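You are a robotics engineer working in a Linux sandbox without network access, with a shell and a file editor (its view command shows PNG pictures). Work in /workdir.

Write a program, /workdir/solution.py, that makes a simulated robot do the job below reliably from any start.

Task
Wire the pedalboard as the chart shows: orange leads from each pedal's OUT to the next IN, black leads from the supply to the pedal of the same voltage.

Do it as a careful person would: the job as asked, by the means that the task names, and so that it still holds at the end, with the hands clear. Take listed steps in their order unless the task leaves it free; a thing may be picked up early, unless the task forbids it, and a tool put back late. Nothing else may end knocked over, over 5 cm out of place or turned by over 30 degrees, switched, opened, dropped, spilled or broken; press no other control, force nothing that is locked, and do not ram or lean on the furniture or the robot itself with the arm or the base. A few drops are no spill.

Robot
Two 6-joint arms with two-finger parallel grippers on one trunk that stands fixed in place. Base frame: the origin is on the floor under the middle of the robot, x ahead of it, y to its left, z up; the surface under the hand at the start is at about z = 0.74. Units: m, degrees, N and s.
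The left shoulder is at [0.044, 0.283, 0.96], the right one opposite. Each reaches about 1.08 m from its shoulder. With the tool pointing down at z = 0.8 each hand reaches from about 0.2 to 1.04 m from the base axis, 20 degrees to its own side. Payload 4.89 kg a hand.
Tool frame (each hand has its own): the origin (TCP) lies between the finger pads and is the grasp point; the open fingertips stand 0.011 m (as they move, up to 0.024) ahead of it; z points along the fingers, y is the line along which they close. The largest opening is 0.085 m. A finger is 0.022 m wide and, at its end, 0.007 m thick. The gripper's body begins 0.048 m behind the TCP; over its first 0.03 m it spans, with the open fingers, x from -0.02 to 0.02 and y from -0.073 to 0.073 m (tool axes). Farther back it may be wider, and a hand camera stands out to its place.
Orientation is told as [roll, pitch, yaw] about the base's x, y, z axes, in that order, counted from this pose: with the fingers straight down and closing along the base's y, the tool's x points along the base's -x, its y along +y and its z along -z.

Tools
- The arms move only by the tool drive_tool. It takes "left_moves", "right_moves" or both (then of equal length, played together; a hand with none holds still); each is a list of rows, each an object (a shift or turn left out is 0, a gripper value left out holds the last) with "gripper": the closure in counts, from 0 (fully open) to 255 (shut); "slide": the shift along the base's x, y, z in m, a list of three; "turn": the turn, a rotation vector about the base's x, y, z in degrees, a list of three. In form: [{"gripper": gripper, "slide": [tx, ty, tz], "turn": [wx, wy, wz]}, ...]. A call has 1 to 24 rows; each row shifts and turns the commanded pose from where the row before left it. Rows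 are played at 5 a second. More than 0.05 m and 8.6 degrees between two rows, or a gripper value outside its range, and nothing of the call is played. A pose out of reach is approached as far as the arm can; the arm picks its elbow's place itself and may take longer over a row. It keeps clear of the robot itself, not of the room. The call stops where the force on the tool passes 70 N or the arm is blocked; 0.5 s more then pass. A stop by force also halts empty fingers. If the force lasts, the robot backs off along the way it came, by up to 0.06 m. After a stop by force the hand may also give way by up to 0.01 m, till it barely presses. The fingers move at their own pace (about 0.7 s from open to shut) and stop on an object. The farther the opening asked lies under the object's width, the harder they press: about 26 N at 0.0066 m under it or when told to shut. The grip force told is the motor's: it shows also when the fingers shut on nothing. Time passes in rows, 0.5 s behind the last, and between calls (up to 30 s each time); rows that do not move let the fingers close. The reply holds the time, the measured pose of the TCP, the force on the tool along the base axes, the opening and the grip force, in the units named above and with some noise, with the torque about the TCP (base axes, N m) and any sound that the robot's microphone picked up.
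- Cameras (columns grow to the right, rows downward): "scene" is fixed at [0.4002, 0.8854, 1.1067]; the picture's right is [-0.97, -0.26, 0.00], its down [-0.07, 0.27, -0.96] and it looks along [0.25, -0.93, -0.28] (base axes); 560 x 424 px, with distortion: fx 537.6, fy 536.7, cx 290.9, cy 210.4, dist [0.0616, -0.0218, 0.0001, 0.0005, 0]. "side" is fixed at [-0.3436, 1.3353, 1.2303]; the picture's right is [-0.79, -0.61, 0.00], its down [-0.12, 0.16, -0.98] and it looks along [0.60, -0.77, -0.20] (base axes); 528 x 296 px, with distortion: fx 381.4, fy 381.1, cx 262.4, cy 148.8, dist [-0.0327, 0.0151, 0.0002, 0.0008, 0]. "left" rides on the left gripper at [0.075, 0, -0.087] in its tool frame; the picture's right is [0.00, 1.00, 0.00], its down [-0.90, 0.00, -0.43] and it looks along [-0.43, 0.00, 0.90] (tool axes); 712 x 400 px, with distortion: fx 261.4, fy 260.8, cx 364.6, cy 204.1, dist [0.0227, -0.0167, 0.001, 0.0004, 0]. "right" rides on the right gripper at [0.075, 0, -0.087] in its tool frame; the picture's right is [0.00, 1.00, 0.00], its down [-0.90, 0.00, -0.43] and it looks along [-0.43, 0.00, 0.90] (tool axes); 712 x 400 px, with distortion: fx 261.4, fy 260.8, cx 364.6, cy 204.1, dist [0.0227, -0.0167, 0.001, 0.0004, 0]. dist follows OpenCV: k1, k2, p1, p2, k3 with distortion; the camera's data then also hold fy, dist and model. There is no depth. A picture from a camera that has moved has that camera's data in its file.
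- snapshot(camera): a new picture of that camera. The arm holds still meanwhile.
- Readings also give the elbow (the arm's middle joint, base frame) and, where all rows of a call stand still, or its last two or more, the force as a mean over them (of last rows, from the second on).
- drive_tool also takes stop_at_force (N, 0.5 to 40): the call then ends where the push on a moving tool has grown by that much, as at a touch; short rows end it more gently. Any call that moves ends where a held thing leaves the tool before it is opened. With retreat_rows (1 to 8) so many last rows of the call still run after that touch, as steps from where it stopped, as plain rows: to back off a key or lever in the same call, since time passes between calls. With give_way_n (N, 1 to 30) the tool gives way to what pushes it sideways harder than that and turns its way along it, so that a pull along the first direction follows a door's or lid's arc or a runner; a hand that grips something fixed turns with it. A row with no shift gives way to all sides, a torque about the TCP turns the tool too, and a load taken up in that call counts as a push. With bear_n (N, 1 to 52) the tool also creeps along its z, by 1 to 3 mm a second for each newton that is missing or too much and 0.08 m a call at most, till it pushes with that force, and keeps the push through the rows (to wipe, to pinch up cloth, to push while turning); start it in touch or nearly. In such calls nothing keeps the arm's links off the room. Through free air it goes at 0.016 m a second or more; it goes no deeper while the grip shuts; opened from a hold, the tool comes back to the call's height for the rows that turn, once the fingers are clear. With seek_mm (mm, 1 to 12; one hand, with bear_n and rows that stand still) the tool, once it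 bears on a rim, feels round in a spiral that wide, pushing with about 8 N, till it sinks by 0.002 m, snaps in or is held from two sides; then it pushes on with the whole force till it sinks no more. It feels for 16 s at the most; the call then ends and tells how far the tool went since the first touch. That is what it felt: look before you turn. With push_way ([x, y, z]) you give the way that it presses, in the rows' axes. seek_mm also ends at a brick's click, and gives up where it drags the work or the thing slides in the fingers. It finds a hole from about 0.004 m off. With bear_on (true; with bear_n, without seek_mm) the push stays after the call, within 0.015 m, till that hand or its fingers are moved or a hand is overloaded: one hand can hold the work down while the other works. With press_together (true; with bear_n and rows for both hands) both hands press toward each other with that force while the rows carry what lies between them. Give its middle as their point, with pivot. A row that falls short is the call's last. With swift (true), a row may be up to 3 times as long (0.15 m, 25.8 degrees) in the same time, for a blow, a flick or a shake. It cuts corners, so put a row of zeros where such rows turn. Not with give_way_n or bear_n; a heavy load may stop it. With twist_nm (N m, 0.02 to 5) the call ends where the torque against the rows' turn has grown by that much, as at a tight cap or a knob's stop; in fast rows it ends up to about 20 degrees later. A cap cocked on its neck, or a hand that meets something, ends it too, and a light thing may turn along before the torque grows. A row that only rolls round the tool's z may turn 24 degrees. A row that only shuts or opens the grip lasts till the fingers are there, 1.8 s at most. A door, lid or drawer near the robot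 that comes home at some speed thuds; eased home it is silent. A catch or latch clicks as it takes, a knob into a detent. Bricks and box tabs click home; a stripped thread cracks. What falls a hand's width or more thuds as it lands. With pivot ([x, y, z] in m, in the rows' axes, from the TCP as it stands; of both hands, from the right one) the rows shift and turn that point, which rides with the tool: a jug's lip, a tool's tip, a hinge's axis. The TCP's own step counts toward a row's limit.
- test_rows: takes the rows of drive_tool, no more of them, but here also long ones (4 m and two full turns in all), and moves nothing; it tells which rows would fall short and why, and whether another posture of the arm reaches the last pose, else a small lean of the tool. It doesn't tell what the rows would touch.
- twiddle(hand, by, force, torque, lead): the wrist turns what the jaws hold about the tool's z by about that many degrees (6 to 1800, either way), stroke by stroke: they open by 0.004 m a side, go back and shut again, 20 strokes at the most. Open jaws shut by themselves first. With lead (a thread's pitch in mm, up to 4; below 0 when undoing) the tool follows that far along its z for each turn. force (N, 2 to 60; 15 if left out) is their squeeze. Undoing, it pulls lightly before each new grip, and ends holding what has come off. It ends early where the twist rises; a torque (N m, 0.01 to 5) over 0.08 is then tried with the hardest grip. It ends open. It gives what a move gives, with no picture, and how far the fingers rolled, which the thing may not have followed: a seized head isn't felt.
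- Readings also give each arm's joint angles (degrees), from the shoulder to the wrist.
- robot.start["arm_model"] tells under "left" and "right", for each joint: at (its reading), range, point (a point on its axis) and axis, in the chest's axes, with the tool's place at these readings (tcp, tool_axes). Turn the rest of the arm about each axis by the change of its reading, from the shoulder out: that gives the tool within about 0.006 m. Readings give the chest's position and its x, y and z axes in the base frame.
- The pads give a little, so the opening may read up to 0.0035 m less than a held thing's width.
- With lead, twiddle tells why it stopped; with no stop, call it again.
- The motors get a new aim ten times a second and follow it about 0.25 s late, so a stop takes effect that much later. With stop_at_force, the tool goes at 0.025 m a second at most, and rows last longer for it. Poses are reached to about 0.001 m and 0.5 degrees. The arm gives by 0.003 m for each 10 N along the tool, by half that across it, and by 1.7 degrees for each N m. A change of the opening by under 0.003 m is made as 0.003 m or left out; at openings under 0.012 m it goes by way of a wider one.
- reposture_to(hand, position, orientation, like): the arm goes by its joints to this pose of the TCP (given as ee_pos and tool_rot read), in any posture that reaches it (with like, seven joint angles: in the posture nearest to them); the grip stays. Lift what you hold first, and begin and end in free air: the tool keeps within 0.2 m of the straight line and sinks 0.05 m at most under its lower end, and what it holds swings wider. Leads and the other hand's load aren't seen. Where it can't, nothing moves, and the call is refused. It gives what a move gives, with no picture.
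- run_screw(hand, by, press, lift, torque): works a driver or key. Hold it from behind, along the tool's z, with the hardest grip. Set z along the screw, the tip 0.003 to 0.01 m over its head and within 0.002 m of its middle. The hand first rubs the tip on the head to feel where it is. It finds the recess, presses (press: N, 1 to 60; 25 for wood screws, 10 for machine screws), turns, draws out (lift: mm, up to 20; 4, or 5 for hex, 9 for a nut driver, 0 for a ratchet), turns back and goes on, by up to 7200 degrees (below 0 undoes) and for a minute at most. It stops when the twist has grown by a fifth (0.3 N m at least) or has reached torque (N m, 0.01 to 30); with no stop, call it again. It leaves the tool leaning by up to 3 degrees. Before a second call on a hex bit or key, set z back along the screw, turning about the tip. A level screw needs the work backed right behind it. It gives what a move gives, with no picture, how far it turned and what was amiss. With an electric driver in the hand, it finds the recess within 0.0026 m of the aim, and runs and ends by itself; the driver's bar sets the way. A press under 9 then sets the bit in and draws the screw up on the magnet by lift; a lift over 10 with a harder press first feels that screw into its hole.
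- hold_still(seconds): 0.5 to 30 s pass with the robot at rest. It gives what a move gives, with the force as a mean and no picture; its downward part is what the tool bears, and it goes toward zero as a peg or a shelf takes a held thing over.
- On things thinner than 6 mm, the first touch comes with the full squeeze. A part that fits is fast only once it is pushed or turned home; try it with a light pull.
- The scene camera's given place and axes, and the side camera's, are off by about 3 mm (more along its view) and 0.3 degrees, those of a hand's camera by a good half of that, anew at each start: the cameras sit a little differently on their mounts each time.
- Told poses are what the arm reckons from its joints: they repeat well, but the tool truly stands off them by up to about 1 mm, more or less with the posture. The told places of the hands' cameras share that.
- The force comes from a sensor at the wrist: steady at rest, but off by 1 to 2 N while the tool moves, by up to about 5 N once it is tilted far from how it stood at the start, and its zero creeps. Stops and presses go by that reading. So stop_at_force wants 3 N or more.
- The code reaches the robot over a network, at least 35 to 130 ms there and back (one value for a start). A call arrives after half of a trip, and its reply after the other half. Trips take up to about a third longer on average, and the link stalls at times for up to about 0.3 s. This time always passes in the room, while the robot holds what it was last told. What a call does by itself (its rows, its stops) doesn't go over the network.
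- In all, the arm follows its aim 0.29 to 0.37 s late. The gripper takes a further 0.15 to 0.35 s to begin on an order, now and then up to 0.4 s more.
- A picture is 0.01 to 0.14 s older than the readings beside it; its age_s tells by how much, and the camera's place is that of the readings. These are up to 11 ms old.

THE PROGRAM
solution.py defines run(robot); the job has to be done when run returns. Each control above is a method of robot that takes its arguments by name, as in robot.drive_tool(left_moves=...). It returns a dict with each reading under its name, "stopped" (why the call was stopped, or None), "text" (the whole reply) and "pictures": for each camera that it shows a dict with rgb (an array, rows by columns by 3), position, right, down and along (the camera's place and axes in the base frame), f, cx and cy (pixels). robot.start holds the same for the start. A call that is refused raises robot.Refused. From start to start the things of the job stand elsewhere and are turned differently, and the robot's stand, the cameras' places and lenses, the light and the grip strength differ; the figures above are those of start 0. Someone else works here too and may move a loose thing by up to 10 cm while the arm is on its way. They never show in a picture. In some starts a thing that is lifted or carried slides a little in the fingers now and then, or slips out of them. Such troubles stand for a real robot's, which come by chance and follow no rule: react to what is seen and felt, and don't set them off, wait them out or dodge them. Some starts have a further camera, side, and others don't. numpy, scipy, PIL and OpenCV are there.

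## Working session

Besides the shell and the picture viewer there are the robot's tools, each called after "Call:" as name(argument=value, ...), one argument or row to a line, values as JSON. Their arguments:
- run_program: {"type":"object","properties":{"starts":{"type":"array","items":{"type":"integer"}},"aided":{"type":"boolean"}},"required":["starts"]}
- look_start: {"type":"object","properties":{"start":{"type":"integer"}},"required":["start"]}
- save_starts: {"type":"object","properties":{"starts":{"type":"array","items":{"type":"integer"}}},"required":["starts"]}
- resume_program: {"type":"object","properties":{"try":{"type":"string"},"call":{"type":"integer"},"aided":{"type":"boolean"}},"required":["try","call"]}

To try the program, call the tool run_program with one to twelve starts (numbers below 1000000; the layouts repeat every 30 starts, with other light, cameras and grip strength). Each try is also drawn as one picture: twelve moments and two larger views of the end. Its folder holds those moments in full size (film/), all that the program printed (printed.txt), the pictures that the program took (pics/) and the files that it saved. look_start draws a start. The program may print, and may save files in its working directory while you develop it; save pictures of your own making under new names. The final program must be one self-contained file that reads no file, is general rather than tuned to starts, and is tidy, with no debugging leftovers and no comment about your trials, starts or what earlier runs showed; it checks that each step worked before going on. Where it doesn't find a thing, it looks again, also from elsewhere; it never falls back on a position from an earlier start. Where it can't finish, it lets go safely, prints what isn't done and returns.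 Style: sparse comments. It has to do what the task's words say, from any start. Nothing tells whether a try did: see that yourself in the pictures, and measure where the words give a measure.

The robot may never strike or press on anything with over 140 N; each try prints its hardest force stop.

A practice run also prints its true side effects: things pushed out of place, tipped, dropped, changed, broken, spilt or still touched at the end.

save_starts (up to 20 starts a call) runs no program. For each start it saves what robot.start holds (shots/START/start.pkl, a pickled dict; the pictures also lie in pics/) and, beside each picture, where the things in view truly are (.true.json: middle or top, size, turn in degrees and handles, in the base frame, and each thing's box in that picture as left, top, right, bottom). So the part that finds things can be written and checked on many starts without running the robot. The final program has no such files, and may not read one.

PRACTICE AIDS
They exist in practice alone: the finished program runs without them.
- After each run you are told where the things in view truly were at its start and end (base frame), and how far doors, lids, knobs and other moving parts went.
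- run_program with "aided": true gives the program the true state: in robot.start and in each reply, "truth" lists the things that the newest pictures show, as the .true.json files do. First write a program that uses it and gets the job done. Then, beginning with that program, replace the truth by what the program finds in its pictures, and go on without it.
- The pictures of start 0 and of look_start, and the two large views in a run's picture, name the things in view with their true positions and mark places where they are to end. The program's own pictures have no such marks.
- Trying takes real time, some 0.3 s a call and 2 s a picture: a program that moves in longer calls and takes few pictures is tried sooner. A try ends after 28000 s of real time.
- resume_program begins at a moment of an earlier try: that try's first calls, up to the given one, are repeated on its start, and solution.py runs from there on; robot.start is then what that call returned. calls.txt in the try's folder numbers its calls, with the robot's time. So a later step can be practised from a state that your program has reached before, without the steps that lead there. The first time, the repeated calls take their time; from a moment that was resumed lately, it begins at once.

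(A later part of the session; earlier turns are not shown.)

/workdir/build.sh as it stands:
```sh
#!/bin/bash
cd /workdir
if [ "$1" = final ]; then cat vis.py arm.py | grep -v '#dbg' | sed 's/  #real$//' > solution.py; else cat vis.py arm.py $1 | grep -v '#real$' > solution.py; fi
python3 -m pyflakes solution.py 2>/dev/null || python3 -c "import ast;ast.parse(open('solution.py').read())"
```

View /workdir/tmp/a.png

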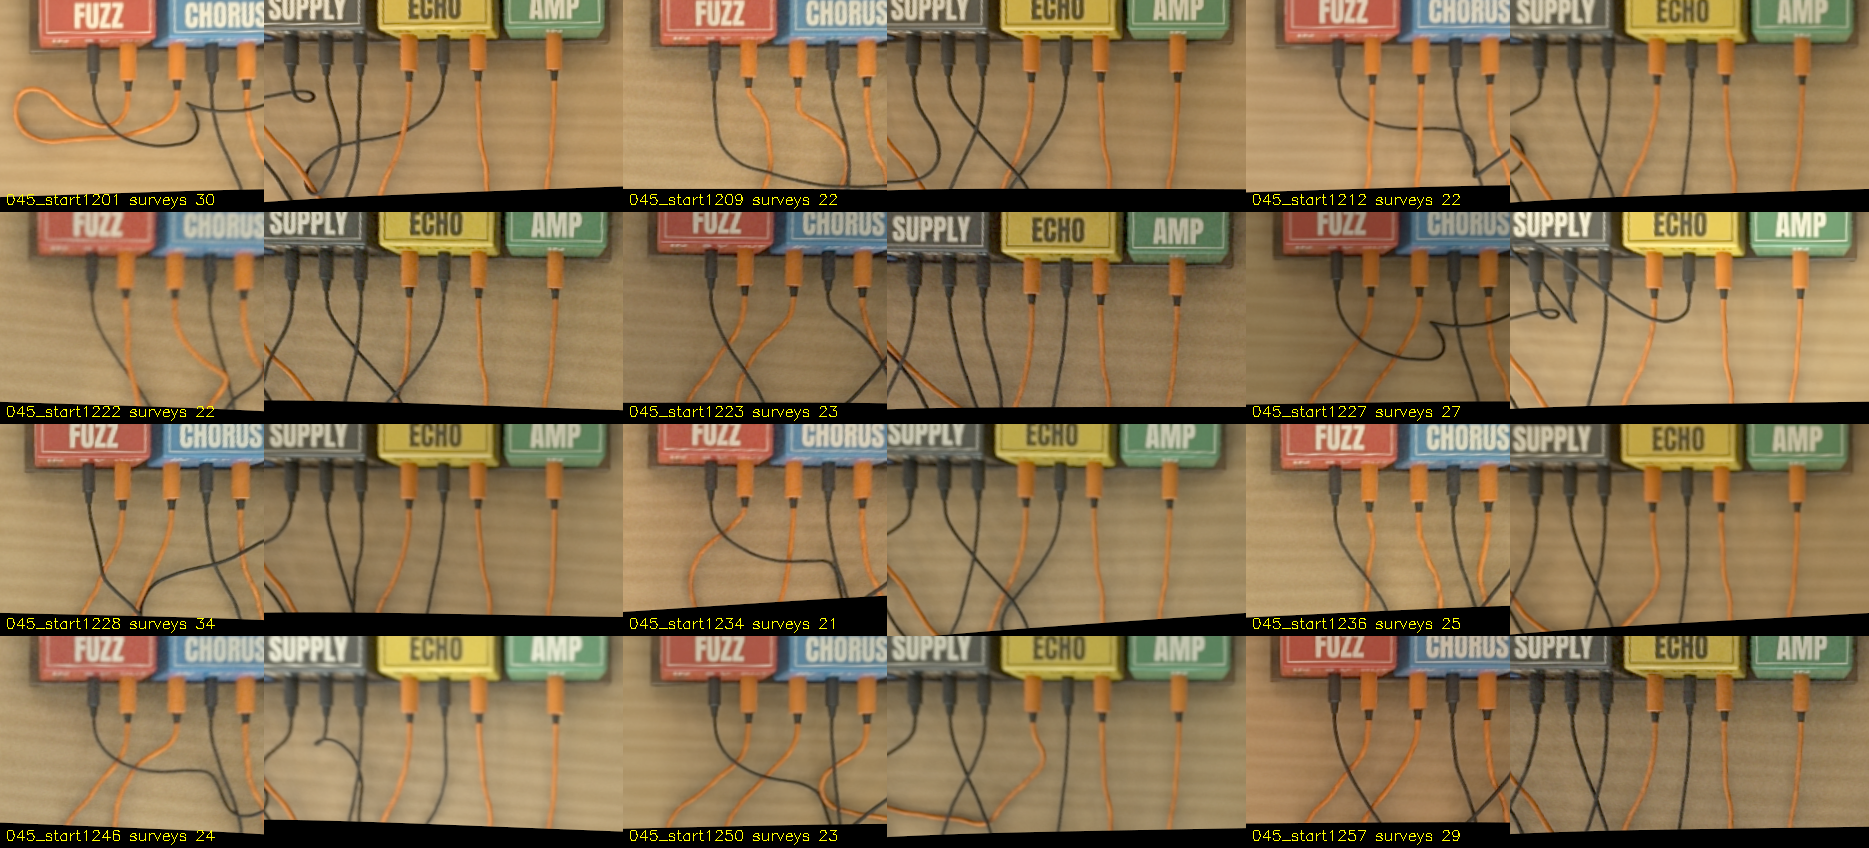

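```bash
cd /workdir && cp vis.py tmp/vis_v9.py && cp arm.py tmp/arm_v9.py && ./build.sh final && awk 'length>120' solution.py; wc -l solution.py; grep -n "print(\|open(\|#" solution.py; sed -n 1,260p solution.py
```

```text
1149 solution.py
122:def board_print(pics, pose, margin=0):
138:            cv2.matchTemplate(board_print(pics, turned, margin), pattern, cv2.TM_CCOEFF_NORMED))
147:        seen = board_print(pics, pose)
148:        slopes = np.array([(board_print(pics, pose + step) - board_print(pics, pose - step)).ravel() / 2
283:# A pattern lists areas as (feature, weight, from, to along the plug, from, to beside its axis) in mm.
284:# Edges are those of a held plug's tail, body and tip, as (signal, sign, along, above, beside) in mm.
346:            # Two plugs side by side show as one blob, so several fits are followed up.
381:    # What shows beside the pin too is background, not its tip.
508:# The chart's wires as (kind, right jack, left jack); slots count leftward from the middle of a pedal's face.
728:                self.pattern = board_print(pics, self.pose)
848:            # A plug that would not go in is taken farther back, which keeps the fingers off the pedal's face.
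929:            # A plug laid across the far half of its own cable is later dragged along by the other plug.
1134:                # A ValueError comes from a picture that leaves nothing to fit, so it also calls for another look.
1149:        print(f'Not done: {"; ".join(job.missing())}. Last setback: {job.trouble}.')
"""Wires the pedalboard: looks at the table, makes one move with one lead, and looks again, till the chart is met."""
import itertools
from collections import Counter
from dataclasses import dataclass

import cv2
import numpy as np
from scipy import ndimage
from scipy.optimize import least_squares
from scipy.spatial import cKDTree
from scipy.spatial.transform import Rotation

TABLE = 0.74
JACK_HEIGHT = 0.036
JACK_PITCH = 0.031
PEDAL_HEIGHT = 0.058
PEDALS = {'FUZZ': 0.212, 'CHORUS': 0.106, 'SUPPLY': 0.0, 'ECHO': -0.106, 'AMP': -0.206}


def heading(angle):
    return np.stack([np.cos(angle), np.sin(angle), 0 * angle], -1)


def wrap(angle):
    return (angle + np.pi) % (2 * np.pi) - np.pi


def project(pic, points):
    c = (np.asarray(points) - pic['position']) @ np.array([pic['right'], pic['down'], pic['along']]).T
    z = np.maximum(c[..., 2], 1e-3)
    x, y = c[..., 0] / z, c[..., 1] / z
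    k1, k2, p1, p2, k3 = pic['dist']
    r2 = x * x + y * y
    d = 1 + r2 * (k1 + r2 * (k2 + r2 * k3))
    u = pic['f'] * (x * d + 2 * p1 * x * y + p2 * (r2 + 2 * x * x)) + pic['cx']
    v = pic['fy'] * (y * d + p1 * (r2 + 2 * y * y) + 2 * p2 * x * y) + pic['cy']
    return np.where(r2[..., None] < 3.2, np.stack([u, v], -1), -99.0)


def rectify(pic, points):
    return cv2.remap(pic['rgb'], project(pic, points).astype('f4'), None, cv2.INTER_LINEAR).astype('f4')


def find_board(pics):
    """Rough place of the middle of the row of jack faces, from the pedals' coloured tops."""
    res = 0.004
    x, y = np.meshgrid(np.arange(0.45, 1.05, res), np.arange(-0.65, 0.65, res), indexing='ij')
    tops = np.zeros((4,) + x.shape, 'f4')
    for pic in pics:
        r, g, b = np.moveaxis(rectify(pic, np.stack([x, y, 0 * x + TABLE + PEDAL_HEIGHT], -1)) + 4, -1, 0)
        tops = np.maximum(tops, np.array([
            (g < 0.42 * r) & (b > 0.55 * g) & (r > 60), (b > 1.35 * r) & (b > 1.1 * g) & (b > 50),
            (g > 0.72 * r) & (b < 0.3 * g) & (r > 70), (g > 1.3 * r) & (g > 1.25 * b) & (g > 40)], 'f4'))
    tops = [cv2.blur(top, (24, 30)) for top in tops]
    best = (0.0, None)
    for yaw in np.radians(np.arange(-20, 20.1)):
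        total = 0
        for top, pedal in zip(tops, ('FUZZ', 'CHORUS', 'ECHO', 'AMP')):
            step = PEDALS[pedal] / res
            shift = np.array([[1, 0, step * np.cos(yaw)], [0, 1, -step * np.sin(yaw)]])
            total = total + cv2.warpAffine(top, shift, top.shape[::-1], flags=cv2.WARP_INVERSE_MAP + 1)
        i = np.unravel_index(total.argmax(), total.shape)
        if total[i] > best[0]:
            best = (total[i], np.array([x[i] - 0.05 * np.cos(yaw), y[i] - 0.05 * np.sin(yaw), yaw]))
    return best


def jack_offset(pedal, slot):
    return PEDALS[pedal] + slot * JACK_PITCH


PLAIN_JACKS = np.array([jack_offset(pedal, slot) for pedal in ('FUZZ', 'CHORUS', 'ECHO') for slot in (1, 0, -1)]
                       + [jack_offset('AMP', 0)])


def disc(diameter):
    return cv2.getStructuringElement(cv2.MORPH_ELLIPSE, (diameter, diameter))


def at_board(pose, offset, front=0.0, height=JACK_HEIGHT):
    """Points told by their offset along the board and distance before its jacks; pose is (x, y, yaw)."""
    x, y, yaw = pose
    cos, sin = np.cos(yaw), np.sin(yaw)
    coordinates = x - offset * sin - front * cos, y + offset * cos - front * sin, TABLE + height
    return np.stack(np.broadcast_arrays(*coordinates), -1)


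def dark_spots(pic, pose, middle=0.0, span=0.3):
    """Offsets and heights of the round dark spots on the pedals' faces."""
    res = 0.0004
    offset, height = np.meshgrid(middle + np.arange(-span, span, res), np.arange(0.01, 0.062, res))
    value = rectify(pic, at_board(pose, offset, 0, height)).max(-1) + 8
    ground = cv2.morphologyEx(cv2.GaussianBlur(value, (0, 0), 1.5), cv2.MORPH_CLOSE, disc(37))
    dark = cv2.GaussianBlur(1 - value / ground, (0, 0), 6)
    spots = (dark == cv2.dilate(dark, disc(21))) & (dark > 0.25)
    return offset[spots], height[spots]


def fit_board(pics, rough):
    """Pose of the board from the jacks in pictures of its faces, and how many jacks agree with it."""
    def spots(pic, pose):
        offset, height = dark_spots(pic, pose)
        return cKDTree(np.vstack([project(pic, at_board(pose, offset, 0, height)), [1e3, 1e3]]))

    def misses(trees, pose, height):
        return np.concatenate([tree.query(project(pic, at_board(pose, PLAIN_JACKS, 0, height)))[0]
                               for pic, tree in zip(pics, trees)], -1)

    steps = np.meshgrid(np.linspace(-0.024, 0.024, 25), np.linspace(-0.016, 0.016, 17), np.linspace(-0.07, 0.07, 21))
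    poses = np.reshape(steps, (3, -1)) + rough[:, None]
    trees = [spots(pic, rough) for pic in pics]
    pose = poses[:, (np.minimum(misses(trees, poses[:, :, None], JACK_HEIGHT), 8) ** 2).sum(1).argmin()]
    trees = [spots(pic, pose) for pic in pics]
    fit = np.append(pose, JACK_HEIGHT)
    for limit in (8, 5, 3):
        near = misses(trees, fit[:3], fit[3]) < limit
        if near.sum() >= 5:
            fit = least_squares(lambda p: misses(trees, p[:3], p[3])[near], fit, loss='soft_l1', x_scale=1e-3).x
    return fit[:3], int((misses(trees, fit[:3], fit[3]) < 2.5).sum())


def board_print(pics, pose, margin=0):
    """The pattern on the pedals' tops, 1 mm a cell, the left half from the first picture, the right from the second."""
    halves = []
    for pic, cells in zip(pics[::-1], (np.arange(-245 - margin, 5), np.arange(5, 255 + margin))):
        offset, front = np.meshgrid(cells / 1000, np.arange(-85 - margin, margin) / 1000)
        shade = np.log(rectify(pic, at_board(pose, offset, front, PEDAL_HEIGHT)).mean(-1) + 20)
        halves.append(cv2.GaussianBlur(shade, (0, 0), 1.5) - cv2.GaussianBlur(shade, (0, 0), 8))
    return np.hstack(halves)


def search_board(pattern, pics, pose):
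    """Roughly the pose, within 0.11 m and 20 degrees of this one, at which the board's tops show the pattern."""
    margin, matches = 110, []
    for yaw in pose[2] + np.radians(np.arange(-20, 20.1, 0.8)):
        turned = np.append(pose[:2], yaw)
        _, likeness, _, cell = cv2.minMaxLoc(
            cv2.matchTemplate(board_print(pics, turned, margin), pattern, cv2.TM_CCOEFF_NORMED))
        matches.append((likeness, np.append(at_board(turned, *(np.array(cell) - margin) / 1000)[:2], yaw)))
    return max(matches, key=lambda match: match[0])[1]


def track_board(pattern, pics, pose):
    """The pose near this one at which the board's tops show the pattern, and how alike they then are."""
    steps = np.diag([0.001, 0.001, 0.004])
    for _ in range(8):
        seen = board_print(pics, pose)
        slopes = np.array([(board_print(pics, pose + step) - board_print(pics, pose - step)).ravel() / 2
                           for step in steps])
        change = np.linalg.lstsq(slopes.T, (pattern - seen).ravel(), rcond=None)[0]
        pose = pose + change @ steps
        if np.abs(change).max() < 0.1:
            break
    return pose, np.nan_to_num(np.corrcoef(pattern.ravel(), seen.ravel())[0, 1])


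def edge_place(profile):
    slope = ndimage.gaussian_filter1d(profile, 1.0, order=1)
    i = slope[1:-1].argmax() + 1
    a, b, c = slope[i - 1:i + 2]
    return i + 0.5 * (a - c) / min(a - 2 * b + c, -1e-6)


def finger_marks(pic):
    """Inner edges and ends of the wide open fingers, in focal lengths; nan where no bare wood lies behind."""
    x, y = np.meshgrid(np.arange(-15, 16) / 260, np.arange(-15, 16) / 260)

    def patch(u, v, side):
        rays = (side * (u - x))[..., None] * pic['right'] + (v + y)[..., None] * pic['down'] + pic['along']
        rgb = rectify(pic, pic['position'] + rays)
        return rgb[..., 0] - rgb[..., 2], rgb[..., 0]

    marks = []
    for side in (-1, 1):
        warm, red = (a[7:24].mean(0) for a in patch(0.351, 0.275, side))
        i = edge_place(warm)
        inner = 0.351 - (i - 15) / 260
        bare = warm[-4:].min() > 0.4 * red[-4:].max()
        warm, red = (a[::-1, 10:21].mean(1) for a in patch(inner + 0.052, 0.15, side))
        end = 0.15 - (edge_place(warm) - 15) / 260
        marks += [side * inner if bare else np.nan, end if warm[-4:].min() > 0.4 * red[-4:].max() else np.nan]
    return marks


def mount_error(marks):
    """Where a hand camera sits against its told place, along its right, down and view axes."""
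    left, left_end, right, right_end = marks
    depth = 0.0852 / (right - left)
    forward = 0.1233 - depth
    return np.array([-depth * (left + right) / 2, 0.01663 - (0.115 - forward) * (left_end + right_end) / 2, forward])


def ramp(x, low, high):
    return np.clip((x - low) / (high - low), 0, 1)


def box_corners(pose, offsets, fronts, heights):
    return at_board(pose, *np.transpose(list(itertools.product(offsets, fronts, heights))))


def wood_features(rgb, valid):
    """Orange, black, metal and wood, each from 0 to 1, judged against the surrounding table top."""
    r, g, b = np.moveaxis(cv2.GaussianBlur(rgb, (0, 0), 0.6) + 3, -1, 0)
    wood = valid & (r > 1.7 * b) & (g > 0.55 * r)
    if wood.sum() < 500:
        return np.zeros((4,) + valid.shape, 'f4')
    green, blue = np.median((g / r)[wood]), np.median((b / r)[wood])
    ground = cv2.morphologyEx(cv2.blur(np.where(valid, r, 0), (3, 3)), cv2.MORPH_CLOSE, np.ones((33, 33), 'u1'))
    level = r / np.maximum(ground, 1)
    orange = ramp(1 - g / r / green, 0.08, 0.33) * ramp(level, 0.35, 0.55)
    black = ramp(1 - level, 0.3, 0.65)
    metal = ramp(b / r / blue, 1.25, 1.9) * ramp(level, 0.25, 0.45)
    return np.array([orange, black, metal, wood]) * valid


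class TableView:
    """The table top as seen from straight above, 1 mm a cell, pieced together from hand-camera pictures."""
    RES = 0.001

    def __init__(self, pics, low, high, hidden=(), height=0.006):
        self.low, self.level = np.array(low[:2]), TABLE + height
        x, y = np.meshgrid(np.arange(low[0], high[0], self.RES), np.arange(low[1], high[1], self.RES), indexing='ij')
        points = np.stack([x, y, 0 * x + self.level], -1)
        maps = np.zeros((4,) + x.shape, 'f4')
        nearest = np.full(x.shape, np.inf)
        for pic in pics:
            clear = np.zeros(pic['rgb'].shape[:2], 'u1')
            clear[2:int(pic['cy'] + 0.065 * pic['fy']), 2:-2] = 1
            uv = project(pic, points).astype('f4')
            valid = cv2.remap(clear, uv, None, cv2.INTER_NEAREST)
            eye = pic['position']
            for corners in hidden:
                shadow = eye + (corners - eye) * ((eye[2] - self.level) / (eye[2] - corners[:, 2:]))
                cells = np.round((shadow[:, 1::-1] - self.low[::-1]) / self.RES).astype('i4')
                cv2.fillConvexPoly(valid, cv2.convexHull(cells), 0)
            distance = np.where(valid, np.linalg.norm(points - eye, axis=-1), np.inf)
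            better = distance < nearest
            rgb = cv2.remap(pic['rgb'], uv, None, cv2.INTER_LINEAR).astype('f4')
            maps[:, better] = wood_features(rgb, valid > 0)[:, better]
            nearest = np.minimum(nearest, distance)
        self.maps, self.wood = maps[:3], maps[3]
        self.seen = np.isfinite(nearest)
        self.eyes = np.array([pic['position'] for pic in pics])

    def at(self, image, points, outside=0.0):
        cells = (points[..., :2] - self.low) / self.RES
        return ndimage.map_coordinates(image, [cells[..., 0], cells[..., 1]], order=1, cval=outside)

    def apparent(self, point):
        """Where a point above the table shows in this view."""
        eye = self.eyes[np.linalg.norm(self.eyes - point, axis=1).argmin()]
        return (eye + (point - eye) * (eye[2] - self.level) / (eye[2] - point[2]))[:2]

    def room(self, without=(), level=0.45):
        """Each cell's distance from anything on the table, leaving out strokes given as (points, half width)."""
        busy = (self.maps.max(0) > level).astype('u1')
        for points, half in without:
            cells = np.round((np.asarray(points) - self.low) / self.RES).astype('i4')[:, ::-1]
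            cv2.polylines(busy, [cells], False, 0, int(2 * half / self.RES))
        busy = cv2.morphologyEx(busy, cv2.MORPH_OPEN, np.ones((2, 2), 'u1'))
```

```bash
cd /workdir && sed -n 260,505p solution.py
```

```text
        busy = cv2.morphologyEx(busy, cv2.MORPH_OPEN, np.ones((2, 2), 'u1'))
        table = cv2.morphologyEx(self.wood, cv2.MORPH_CLOSE, np.ones((35, 35), 'u1')) > 0
        return ndimage.distance_transform_edt((busy == 0) & self.seen & table) * self.RES


ORANGE, BLACK, METAL = range(3)
WARMTH, TINT, LIGHT = range(3)


@dataclass(frozen=True)
class Kind:
    """A sort of lead. Lengths run along the plug from the middle of its body."""
    name: str
    colour: int
    radius: float
    shoulder: float
    pin: float
    tail: float
    cable: float
    pattern: tuple
    edges: tuple


# A pattern lists areas as (feature, weight, from, to along the plug, from, to beside its axis) in mm.
# Edges are those of a held plug's tail, body and tip, as (signal, sign, along, above, beside) in mm.
PATCH = Kind('orange', ORANGE, 0.007, 0.016, 0.030, 0.026, 0.335, (
    (ORANGE, 1.0, -14, 14, 0, 5), (ORANGE, -0.5, -12, 12, 9, 13), (ORANGE, -0.2, 18, 24, 0, 5),
    (ORANGE, -0.2, -24, -18, 0, 5), (BLACK, 0.25, -23, -18, 0, 2), (METAL, 0.25, 20, 42, 0, 1.5)), (
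    (WARMTH, -1, -26, 2.5, 0), (WARMTH, 1, -15.8, 3.5, 0), (TINT, -1, 15.85, 6.7, 0), (TINT, 1, 45.1, 2.3, 0)))
POWER = Kind('black', BLACK, 0.006, 0.014, 0.0095, 0.023, 0.345, (
    (BLACK, 1.0, -11, 12, 1.5, 5.5), (METAL, 0.25, -9, 7, 1.5, 5.5), (BLACK, -0.5, -12, 12, 8, 12),
    (BLACK, -0.4, 16, 24, 0, 4), (BLACK, 0.25, -28, -15, 0, 1), (BLACK, -0.2, -28, -17, 6, 9),
    (METAL, 0.3, 16, 22, 0, 1.5)), (
    (LIGHT, -1, -22.4, 0, 2.3), (LIGHT, -1, -11.1, 6, 0), (LIGHT, 1, 14, 5.7, 0), (TINT, 1, 22.8, 2, 0)))


@dataclass(eq=False)
class Plug:
    kind: Kind
    place: np.ndarray
    yaw: float
    score: float = 1.3
    jack: float = None

    def outline(self):
        kind = self.kind
        return [(self.point(np.array([-kind.tail + 0.008, kind.shoulder - 0.004])), kind.radius + 0.005),
                (self.point(np.array([-kind.tail - 0.008, kind.shoulder + kind.pin])), 0.007)]

    def distance(self, places):
        return cKDTree(self.point(self.kind.shoulder * np.linspace(-1, 1, 15))).query(places)[0]

    def point(self, along, beside=0.0):
        return (self.place + np.multiply.outer(along, heading(self.yaw)[:2])
                + np.multiply.outer(beside, heading(self.yaw + np.pi / 2)[:2]))


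def plug_scores(view, kind, poses):
    ahead = heading(poses[:, 2])[:, None, :2]
    side = ahead[..., ::-1] * [-1, 1]
    total = 0
    for feature, weight, back, front, inner, outer in kind.pattern:
        beside = np.linspace(inner, outer, 3)
        s, t = np.reshape(np.meshgrid(np.linspace(back, front, 7), np.r_[beside, -beside]), (2, -1, 1)) / 1000
        total = total + weight * view.at(view.maps[feature], poses[:, None, :2] + s * ahead + t * side).mean(1)
    return total


def refine_plugs(view, kind, poses):
    nudges = np.reshape(np.meshgrid(*[(-1, 0, 1)] * 3), (3, -1)).T * [0.002, 0.002, 0.07]
    for scale in (1, 1, 1, 0.5, 0.5, 0.25, 0.25):
        scores = plug_scores(view, kind, (poses[:, None] + scale * nudges).reshape(-1, 3)).reshape(len(poses), -1)
        poses = poses + scale * nudges[scores.argmax(1)]
    return [Plug(kind, pose[:2], wrap(pose[2]), score) for pose, score in zip(poses, scores.max(1))]


def find_plugs(view, kind):
    thick = cv2.GaussianBlur(view.maps[kind.colour], (0, 0), 4)
    peaks = np.argwhere((thick == cv2.dilate(thick, disc(13))) & (thick > 0.55))
    steps = np.linspace(-0.018, 0.018, 13)
    around = np.reshape(np.meshgrid(steps, steps, np.arange(30) * np.pi / 15), (3, -1)).T
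    found = []
    for peak in peaks[np.argsort(-thick[tuple(peaks.T)])][:60]:
        poses = around + np.append(view.low + peak * view.RES, 0)
        poses = poses[view.at(thick, poses) > 0.5]
        if len(poses):
            # Two plugs side by side show as one blob, so several fits are followed up.
            found += refine_plugs(view, kind, poses[np.argsort(-plug_scores(view, kind, poses))[:12]])
    plugs = []
    for plug in sorted(found, key=lambda p: -p.score):
        if plug.score > 0.8 and all(other.distance(plug.place) > 0.009 for other in plugs):
            plugs.append(plug)
    return plugs


def crowded(view, plug):
    """Whether something lies where the fingers would come down beside a plug."""
    return bool(view.at(view.room(plug.outline(), 0.6), plug.point(np.array([-0.008, 0, 0.008]))).min() < 0.02)


def obstructed(view, plug):
    """Whether one fingertip closing on a plug would meet something thick, or both a cable that crosses it."""
    along, beside = np.meshgrid(np.linspace(-0.013, 0.01, 24), np.linspace(0.0105, 0.0175, 8))
    tips = np.array([plug.point(along, side * beside) for side in (-1, 1)])
    busy = view.at(view.maps.max(0), tips) > 0.8
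    return (busy & (view.at(view.wood, tips) < 0.5)).sum() > 10 or busy.sum((1, 2)).min() > 2


def read_grip(pic, tcp, forward, down, kind, drop):
    """How a plug sits in the fingers: its middle's distance before and under the TCP, and its nose's tilt upward."""
    res = 0.0004
    along = np.arange(-0.06, 0.1, res)

    def signals(beside):
        lanes = np.outer([-1, 1], beside).reshape(-1, 1, 1) / 1000
        r, _, b = (rectify(pic, tcp + drop * down + along[:, None] * forward + lanes * pic['right']).mean(0) + 4).T
        return ndimage.gaussian_filter1d([r - b, (r - b) / (r + b), np.log(r + b)], 1)

    profiles = np.array([sign * signals(beside + np.array([-0.5, 0, 0.5, 1]))[signal]
                         for signal, sign, _, _, beside in kind.edges])
    contrast = np.ptp(profiles, axis=1, keepdims=True)
    # What shows beside the pin too is background, not its tip.
    profiles[-1] -= signals([4.2, 4.6, 5])[TINT]
    profiles /= contrast
    eye = (pic['position'] - tcp) @ np.transpose([forward, down])
    ahead, above = np.array(kind.edges)[:, 2:4].T / 1000

    def shown(slide, depth, tilt):
        x = slide + ahead * np.cos(tilt) - above * np.sin(tilt)
        z = depth - ahead * np.sin(tilt) - above * np.cos(tilt)
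        return eye[0] + (x - eye[0]) * (drop - eye[1]) / (z - eye[1])

    slide, tilt = np.reshape(np.meshgrid(np.linspace(-0.012, 0.012, 49), np.linspace(-0.3, 0.3, 31)), (2, -1, 1))
    cells = np.round((shown(slide, drop - kind.shoulder * abs(tilt), tilt) - along[0]) / res).astype(int)
    fit = sum(ndimage.gaussian_filter1d(profile, 3, order=1)[i] for profile, i in zip(profiles, cells.T))
    edges = np.array([along[i - 7] + res * edge_place(profile[i - 7:i + 8])
                      for profile, i in zip(profiles, cells[fit.argmax()])])
    rise, tilt = np.reshape(np.meshgrid(np.linspace(-0.008, 0.012, 101), np.linspace(-0.3, 0.3, 121)), (2, -1, 1))
    base = shown(0, drop - rise, tilt)
    gain = shown(1, drop - rise, tilt) - base
    slide = ((edges - base) / gain)[:, 1:3].mean(1, keepdims=True)
    miss = base + slide * gain - edges
    resting = kind.shoulder * abs(np.sin(tilt))
    doubts = np.column_stack([miss[:, ::3] / 0.0005, (rise - resting) / 0.0008, tilt / 0.04])
    best = (((miss[:, 1:3] / 0.0002) ** 2).sum(1) + 2 * np.log1p(doubts ** 2).sum(1)).argmin()
    return slide[best, 0], drop - rise[best, 0], tilt[best, 0]


def find_cable(view, kind, place, yaw):
    """Place and heading of the stretch of cable near this one, or None."""
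    aside, turn = np.reshape(np.meshgrid(np.linspace(-0.012, 0.012, 25), np.linspace(-0.5, 0.5, 21)), (2, -1))
    places = place + aside[:, None] * heading(yaw + np.pi / 2)[:2]
    lines = places[:, None] + np.linspace(-0.014, 0.014, 9)[:, None] * heading(yaw + turn)[:, None, :2]
    cover = view.at(cv2.GaussianBlur(view.maps[kind.colour], (0, 0), 1.2), lines).mean(1)
    best = (cover - 15 * abs(aside)).argmax()
    return (places[best], yaw + turn[best]) if cover[best] > 0.3 else None


def trace(view, start, ends):
    """Follows a plug's cable by beam search; gives (cost, path) to each of the ends, then the cable's first part."""
    kind, step = start.kind, 0.005
    own = ramp(cv2.GaussianBlur(view.maps[kind.colour], (0, 0), 1.2), 0.05, 0.55)
    covered = np.maximum(cv2.GaussianBlur(view.maps[1 - kind.colour], (0, 0), 1.2), ~view.seen)
    miss = 1 - np.maximum(own, 0.6 * covered)
    bends = np.array([0, 0.1, -0.1, 0.22, -0.22, 0.36, -0.36, 0.55, -0.55])
    paths = start.point(np.full(5, -kind.tail), np.linspace(-0.004, 0.004, 5))[:, None]
    yaws, costs = np.full(5, start.yaw + np.pi), np.zeros(5)
    best = [(np.inf, None)] * len(ends)
    for count in range(1, int(1.15 * kind.cable / step)):
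        yaw = (yaws[:, None] + bends).ravel()
        parent = np.repeat(np.arange(len(yaws)), len(bends))
        move = step * heading(yaw)[:, :2]
        head = paths[parent, -1] + move
        cost = (costs[:, None] + 2.5 * bends ** 2).ravel()
        cost += (view.at(miss, head, 0.5) + view.at(miss, head - move / 2, 0.5)) / 2
        order = np.argsort(cost)
        cell = np.round(np.column_stack([head / 0.002, wrap(yaw) / 0.2])).astype('i8') @ [1 << 24, 1 << 12, 1]
        keep = order[np.sort(np.unique(cell[order], return_index=True)[1])[:400]]
        paths = np.concatenate([paths[parent[keep]], head[keep, None]], 1)
        yaws, costs = yaw[keep], cost[keep]
        if count * step < 0.7 * kind.cable:
            first_part = paths[0]
        for i, end in enumerate(ends):
            gap = np.linalg.norm(paths[:, -1] - end.point(-kind.tail), axis=1)
            total = (costs + gap / 0.003 + 2 * wrap(yaws - end.yaw) ** 2
                     + ((count * step + gap - kind.cable) / 0.025) ** 2)
            if total.min() < best[i][0]:
                best[i] = (total.min(), paths[total.argmin()])
    return best + [first_part]


@dataclass(eq=False)
class Lead:
    ends: list
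    cable: np.ndarray

    def other(self, plug):
        return next((end for end in self.ends if end is not plug), None)

    def cable_from(self, plug):
        return self.cable if plug is self.ends[0] else self.cable[::-1]

    def crossed(self):
        line = np.vstack([self.ends[0].point(np.linspace(0.02, -0.02, 9)), self.cable,
                          self.ends[-1].point(np.linspace(-0.02, 0.02, 9))])
        return any(j - i > 15 for i, j in cKDTree(line).query_pairs(0.005))


def pair_up(view, plugs, count, before):
    """The likeliest leads among these plugs, by their cables and by the pairs that were seen before."""
    traces = [trace(view, plug, plugs) for plug in plugs]
    options = {}
    for i, j in itertools.combinations(range(len(plugs)), 2):
        a, b = (i, j) if traces[i][j][0] < traces[j][i][0] else (j, i)
        cost, cable = traces[a][b]
        ends = [plugs[a], plugs[b]]
        stayed = max((sum(any(np.linalg.norm(end.place - old.place) < 0.015 for old in lead.ends) for end in ends)
                      for lead in before), default=0)
        apart = np.linalg.norm(ends[0].place - ends[1].place)
        cost = min(cost, 45 + 50 * apart) - 25 * (stayed == 2) + 100 * (apart > 0.42)
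        options[i, j] = (cost, Lead(ends, cable))
    for i, plug in enumerate(plugs):
        options[i, i] = (75, Lead([plug], traces[i][-1]))

    def best(left, wanted):
        if not wanted or not left:
            return 150 * wanted + 1000 * sum(plugs[i].jack is not None for i in left), []
        i = left[0]
        cost, leads = best(left[1:], wanted)
        choices = [(cost + 1000 * (plugs[i].jack is not None), leads)]
        for j in left:
            cost, leads = best([k for k in left if k not in (i, j)], wanted - 1)
            own, lead = options[i, j]
            doubt = sum(80 * max(1.15 - end.score, 0) for end in lead.ends)
            choices.append((cost + own + doubt, leads + [lead]))
        return min(choices, key=lambda choice: choice[0])

    return best(list(range(len(plugs))), count)[1]


FINGERTIP = 0.0243
GRIP_BACK = 0.017
CARRY = 0.076
HOVER = 0.13
AWKWARD = 2.5
OPEN, READY, SHUT = 0, 190, 255
```

```bash
cd /workdir && cp solution.py tmp/solution_final3.py && ls runs | sed 's/.*start//' | sort -n | uniq | awk '$1>=1200' | tr '\n' ' '
```

```text
1201 1209 1212 1222 1223 1227 1228 1234 1236 1246 1250 1257 
```

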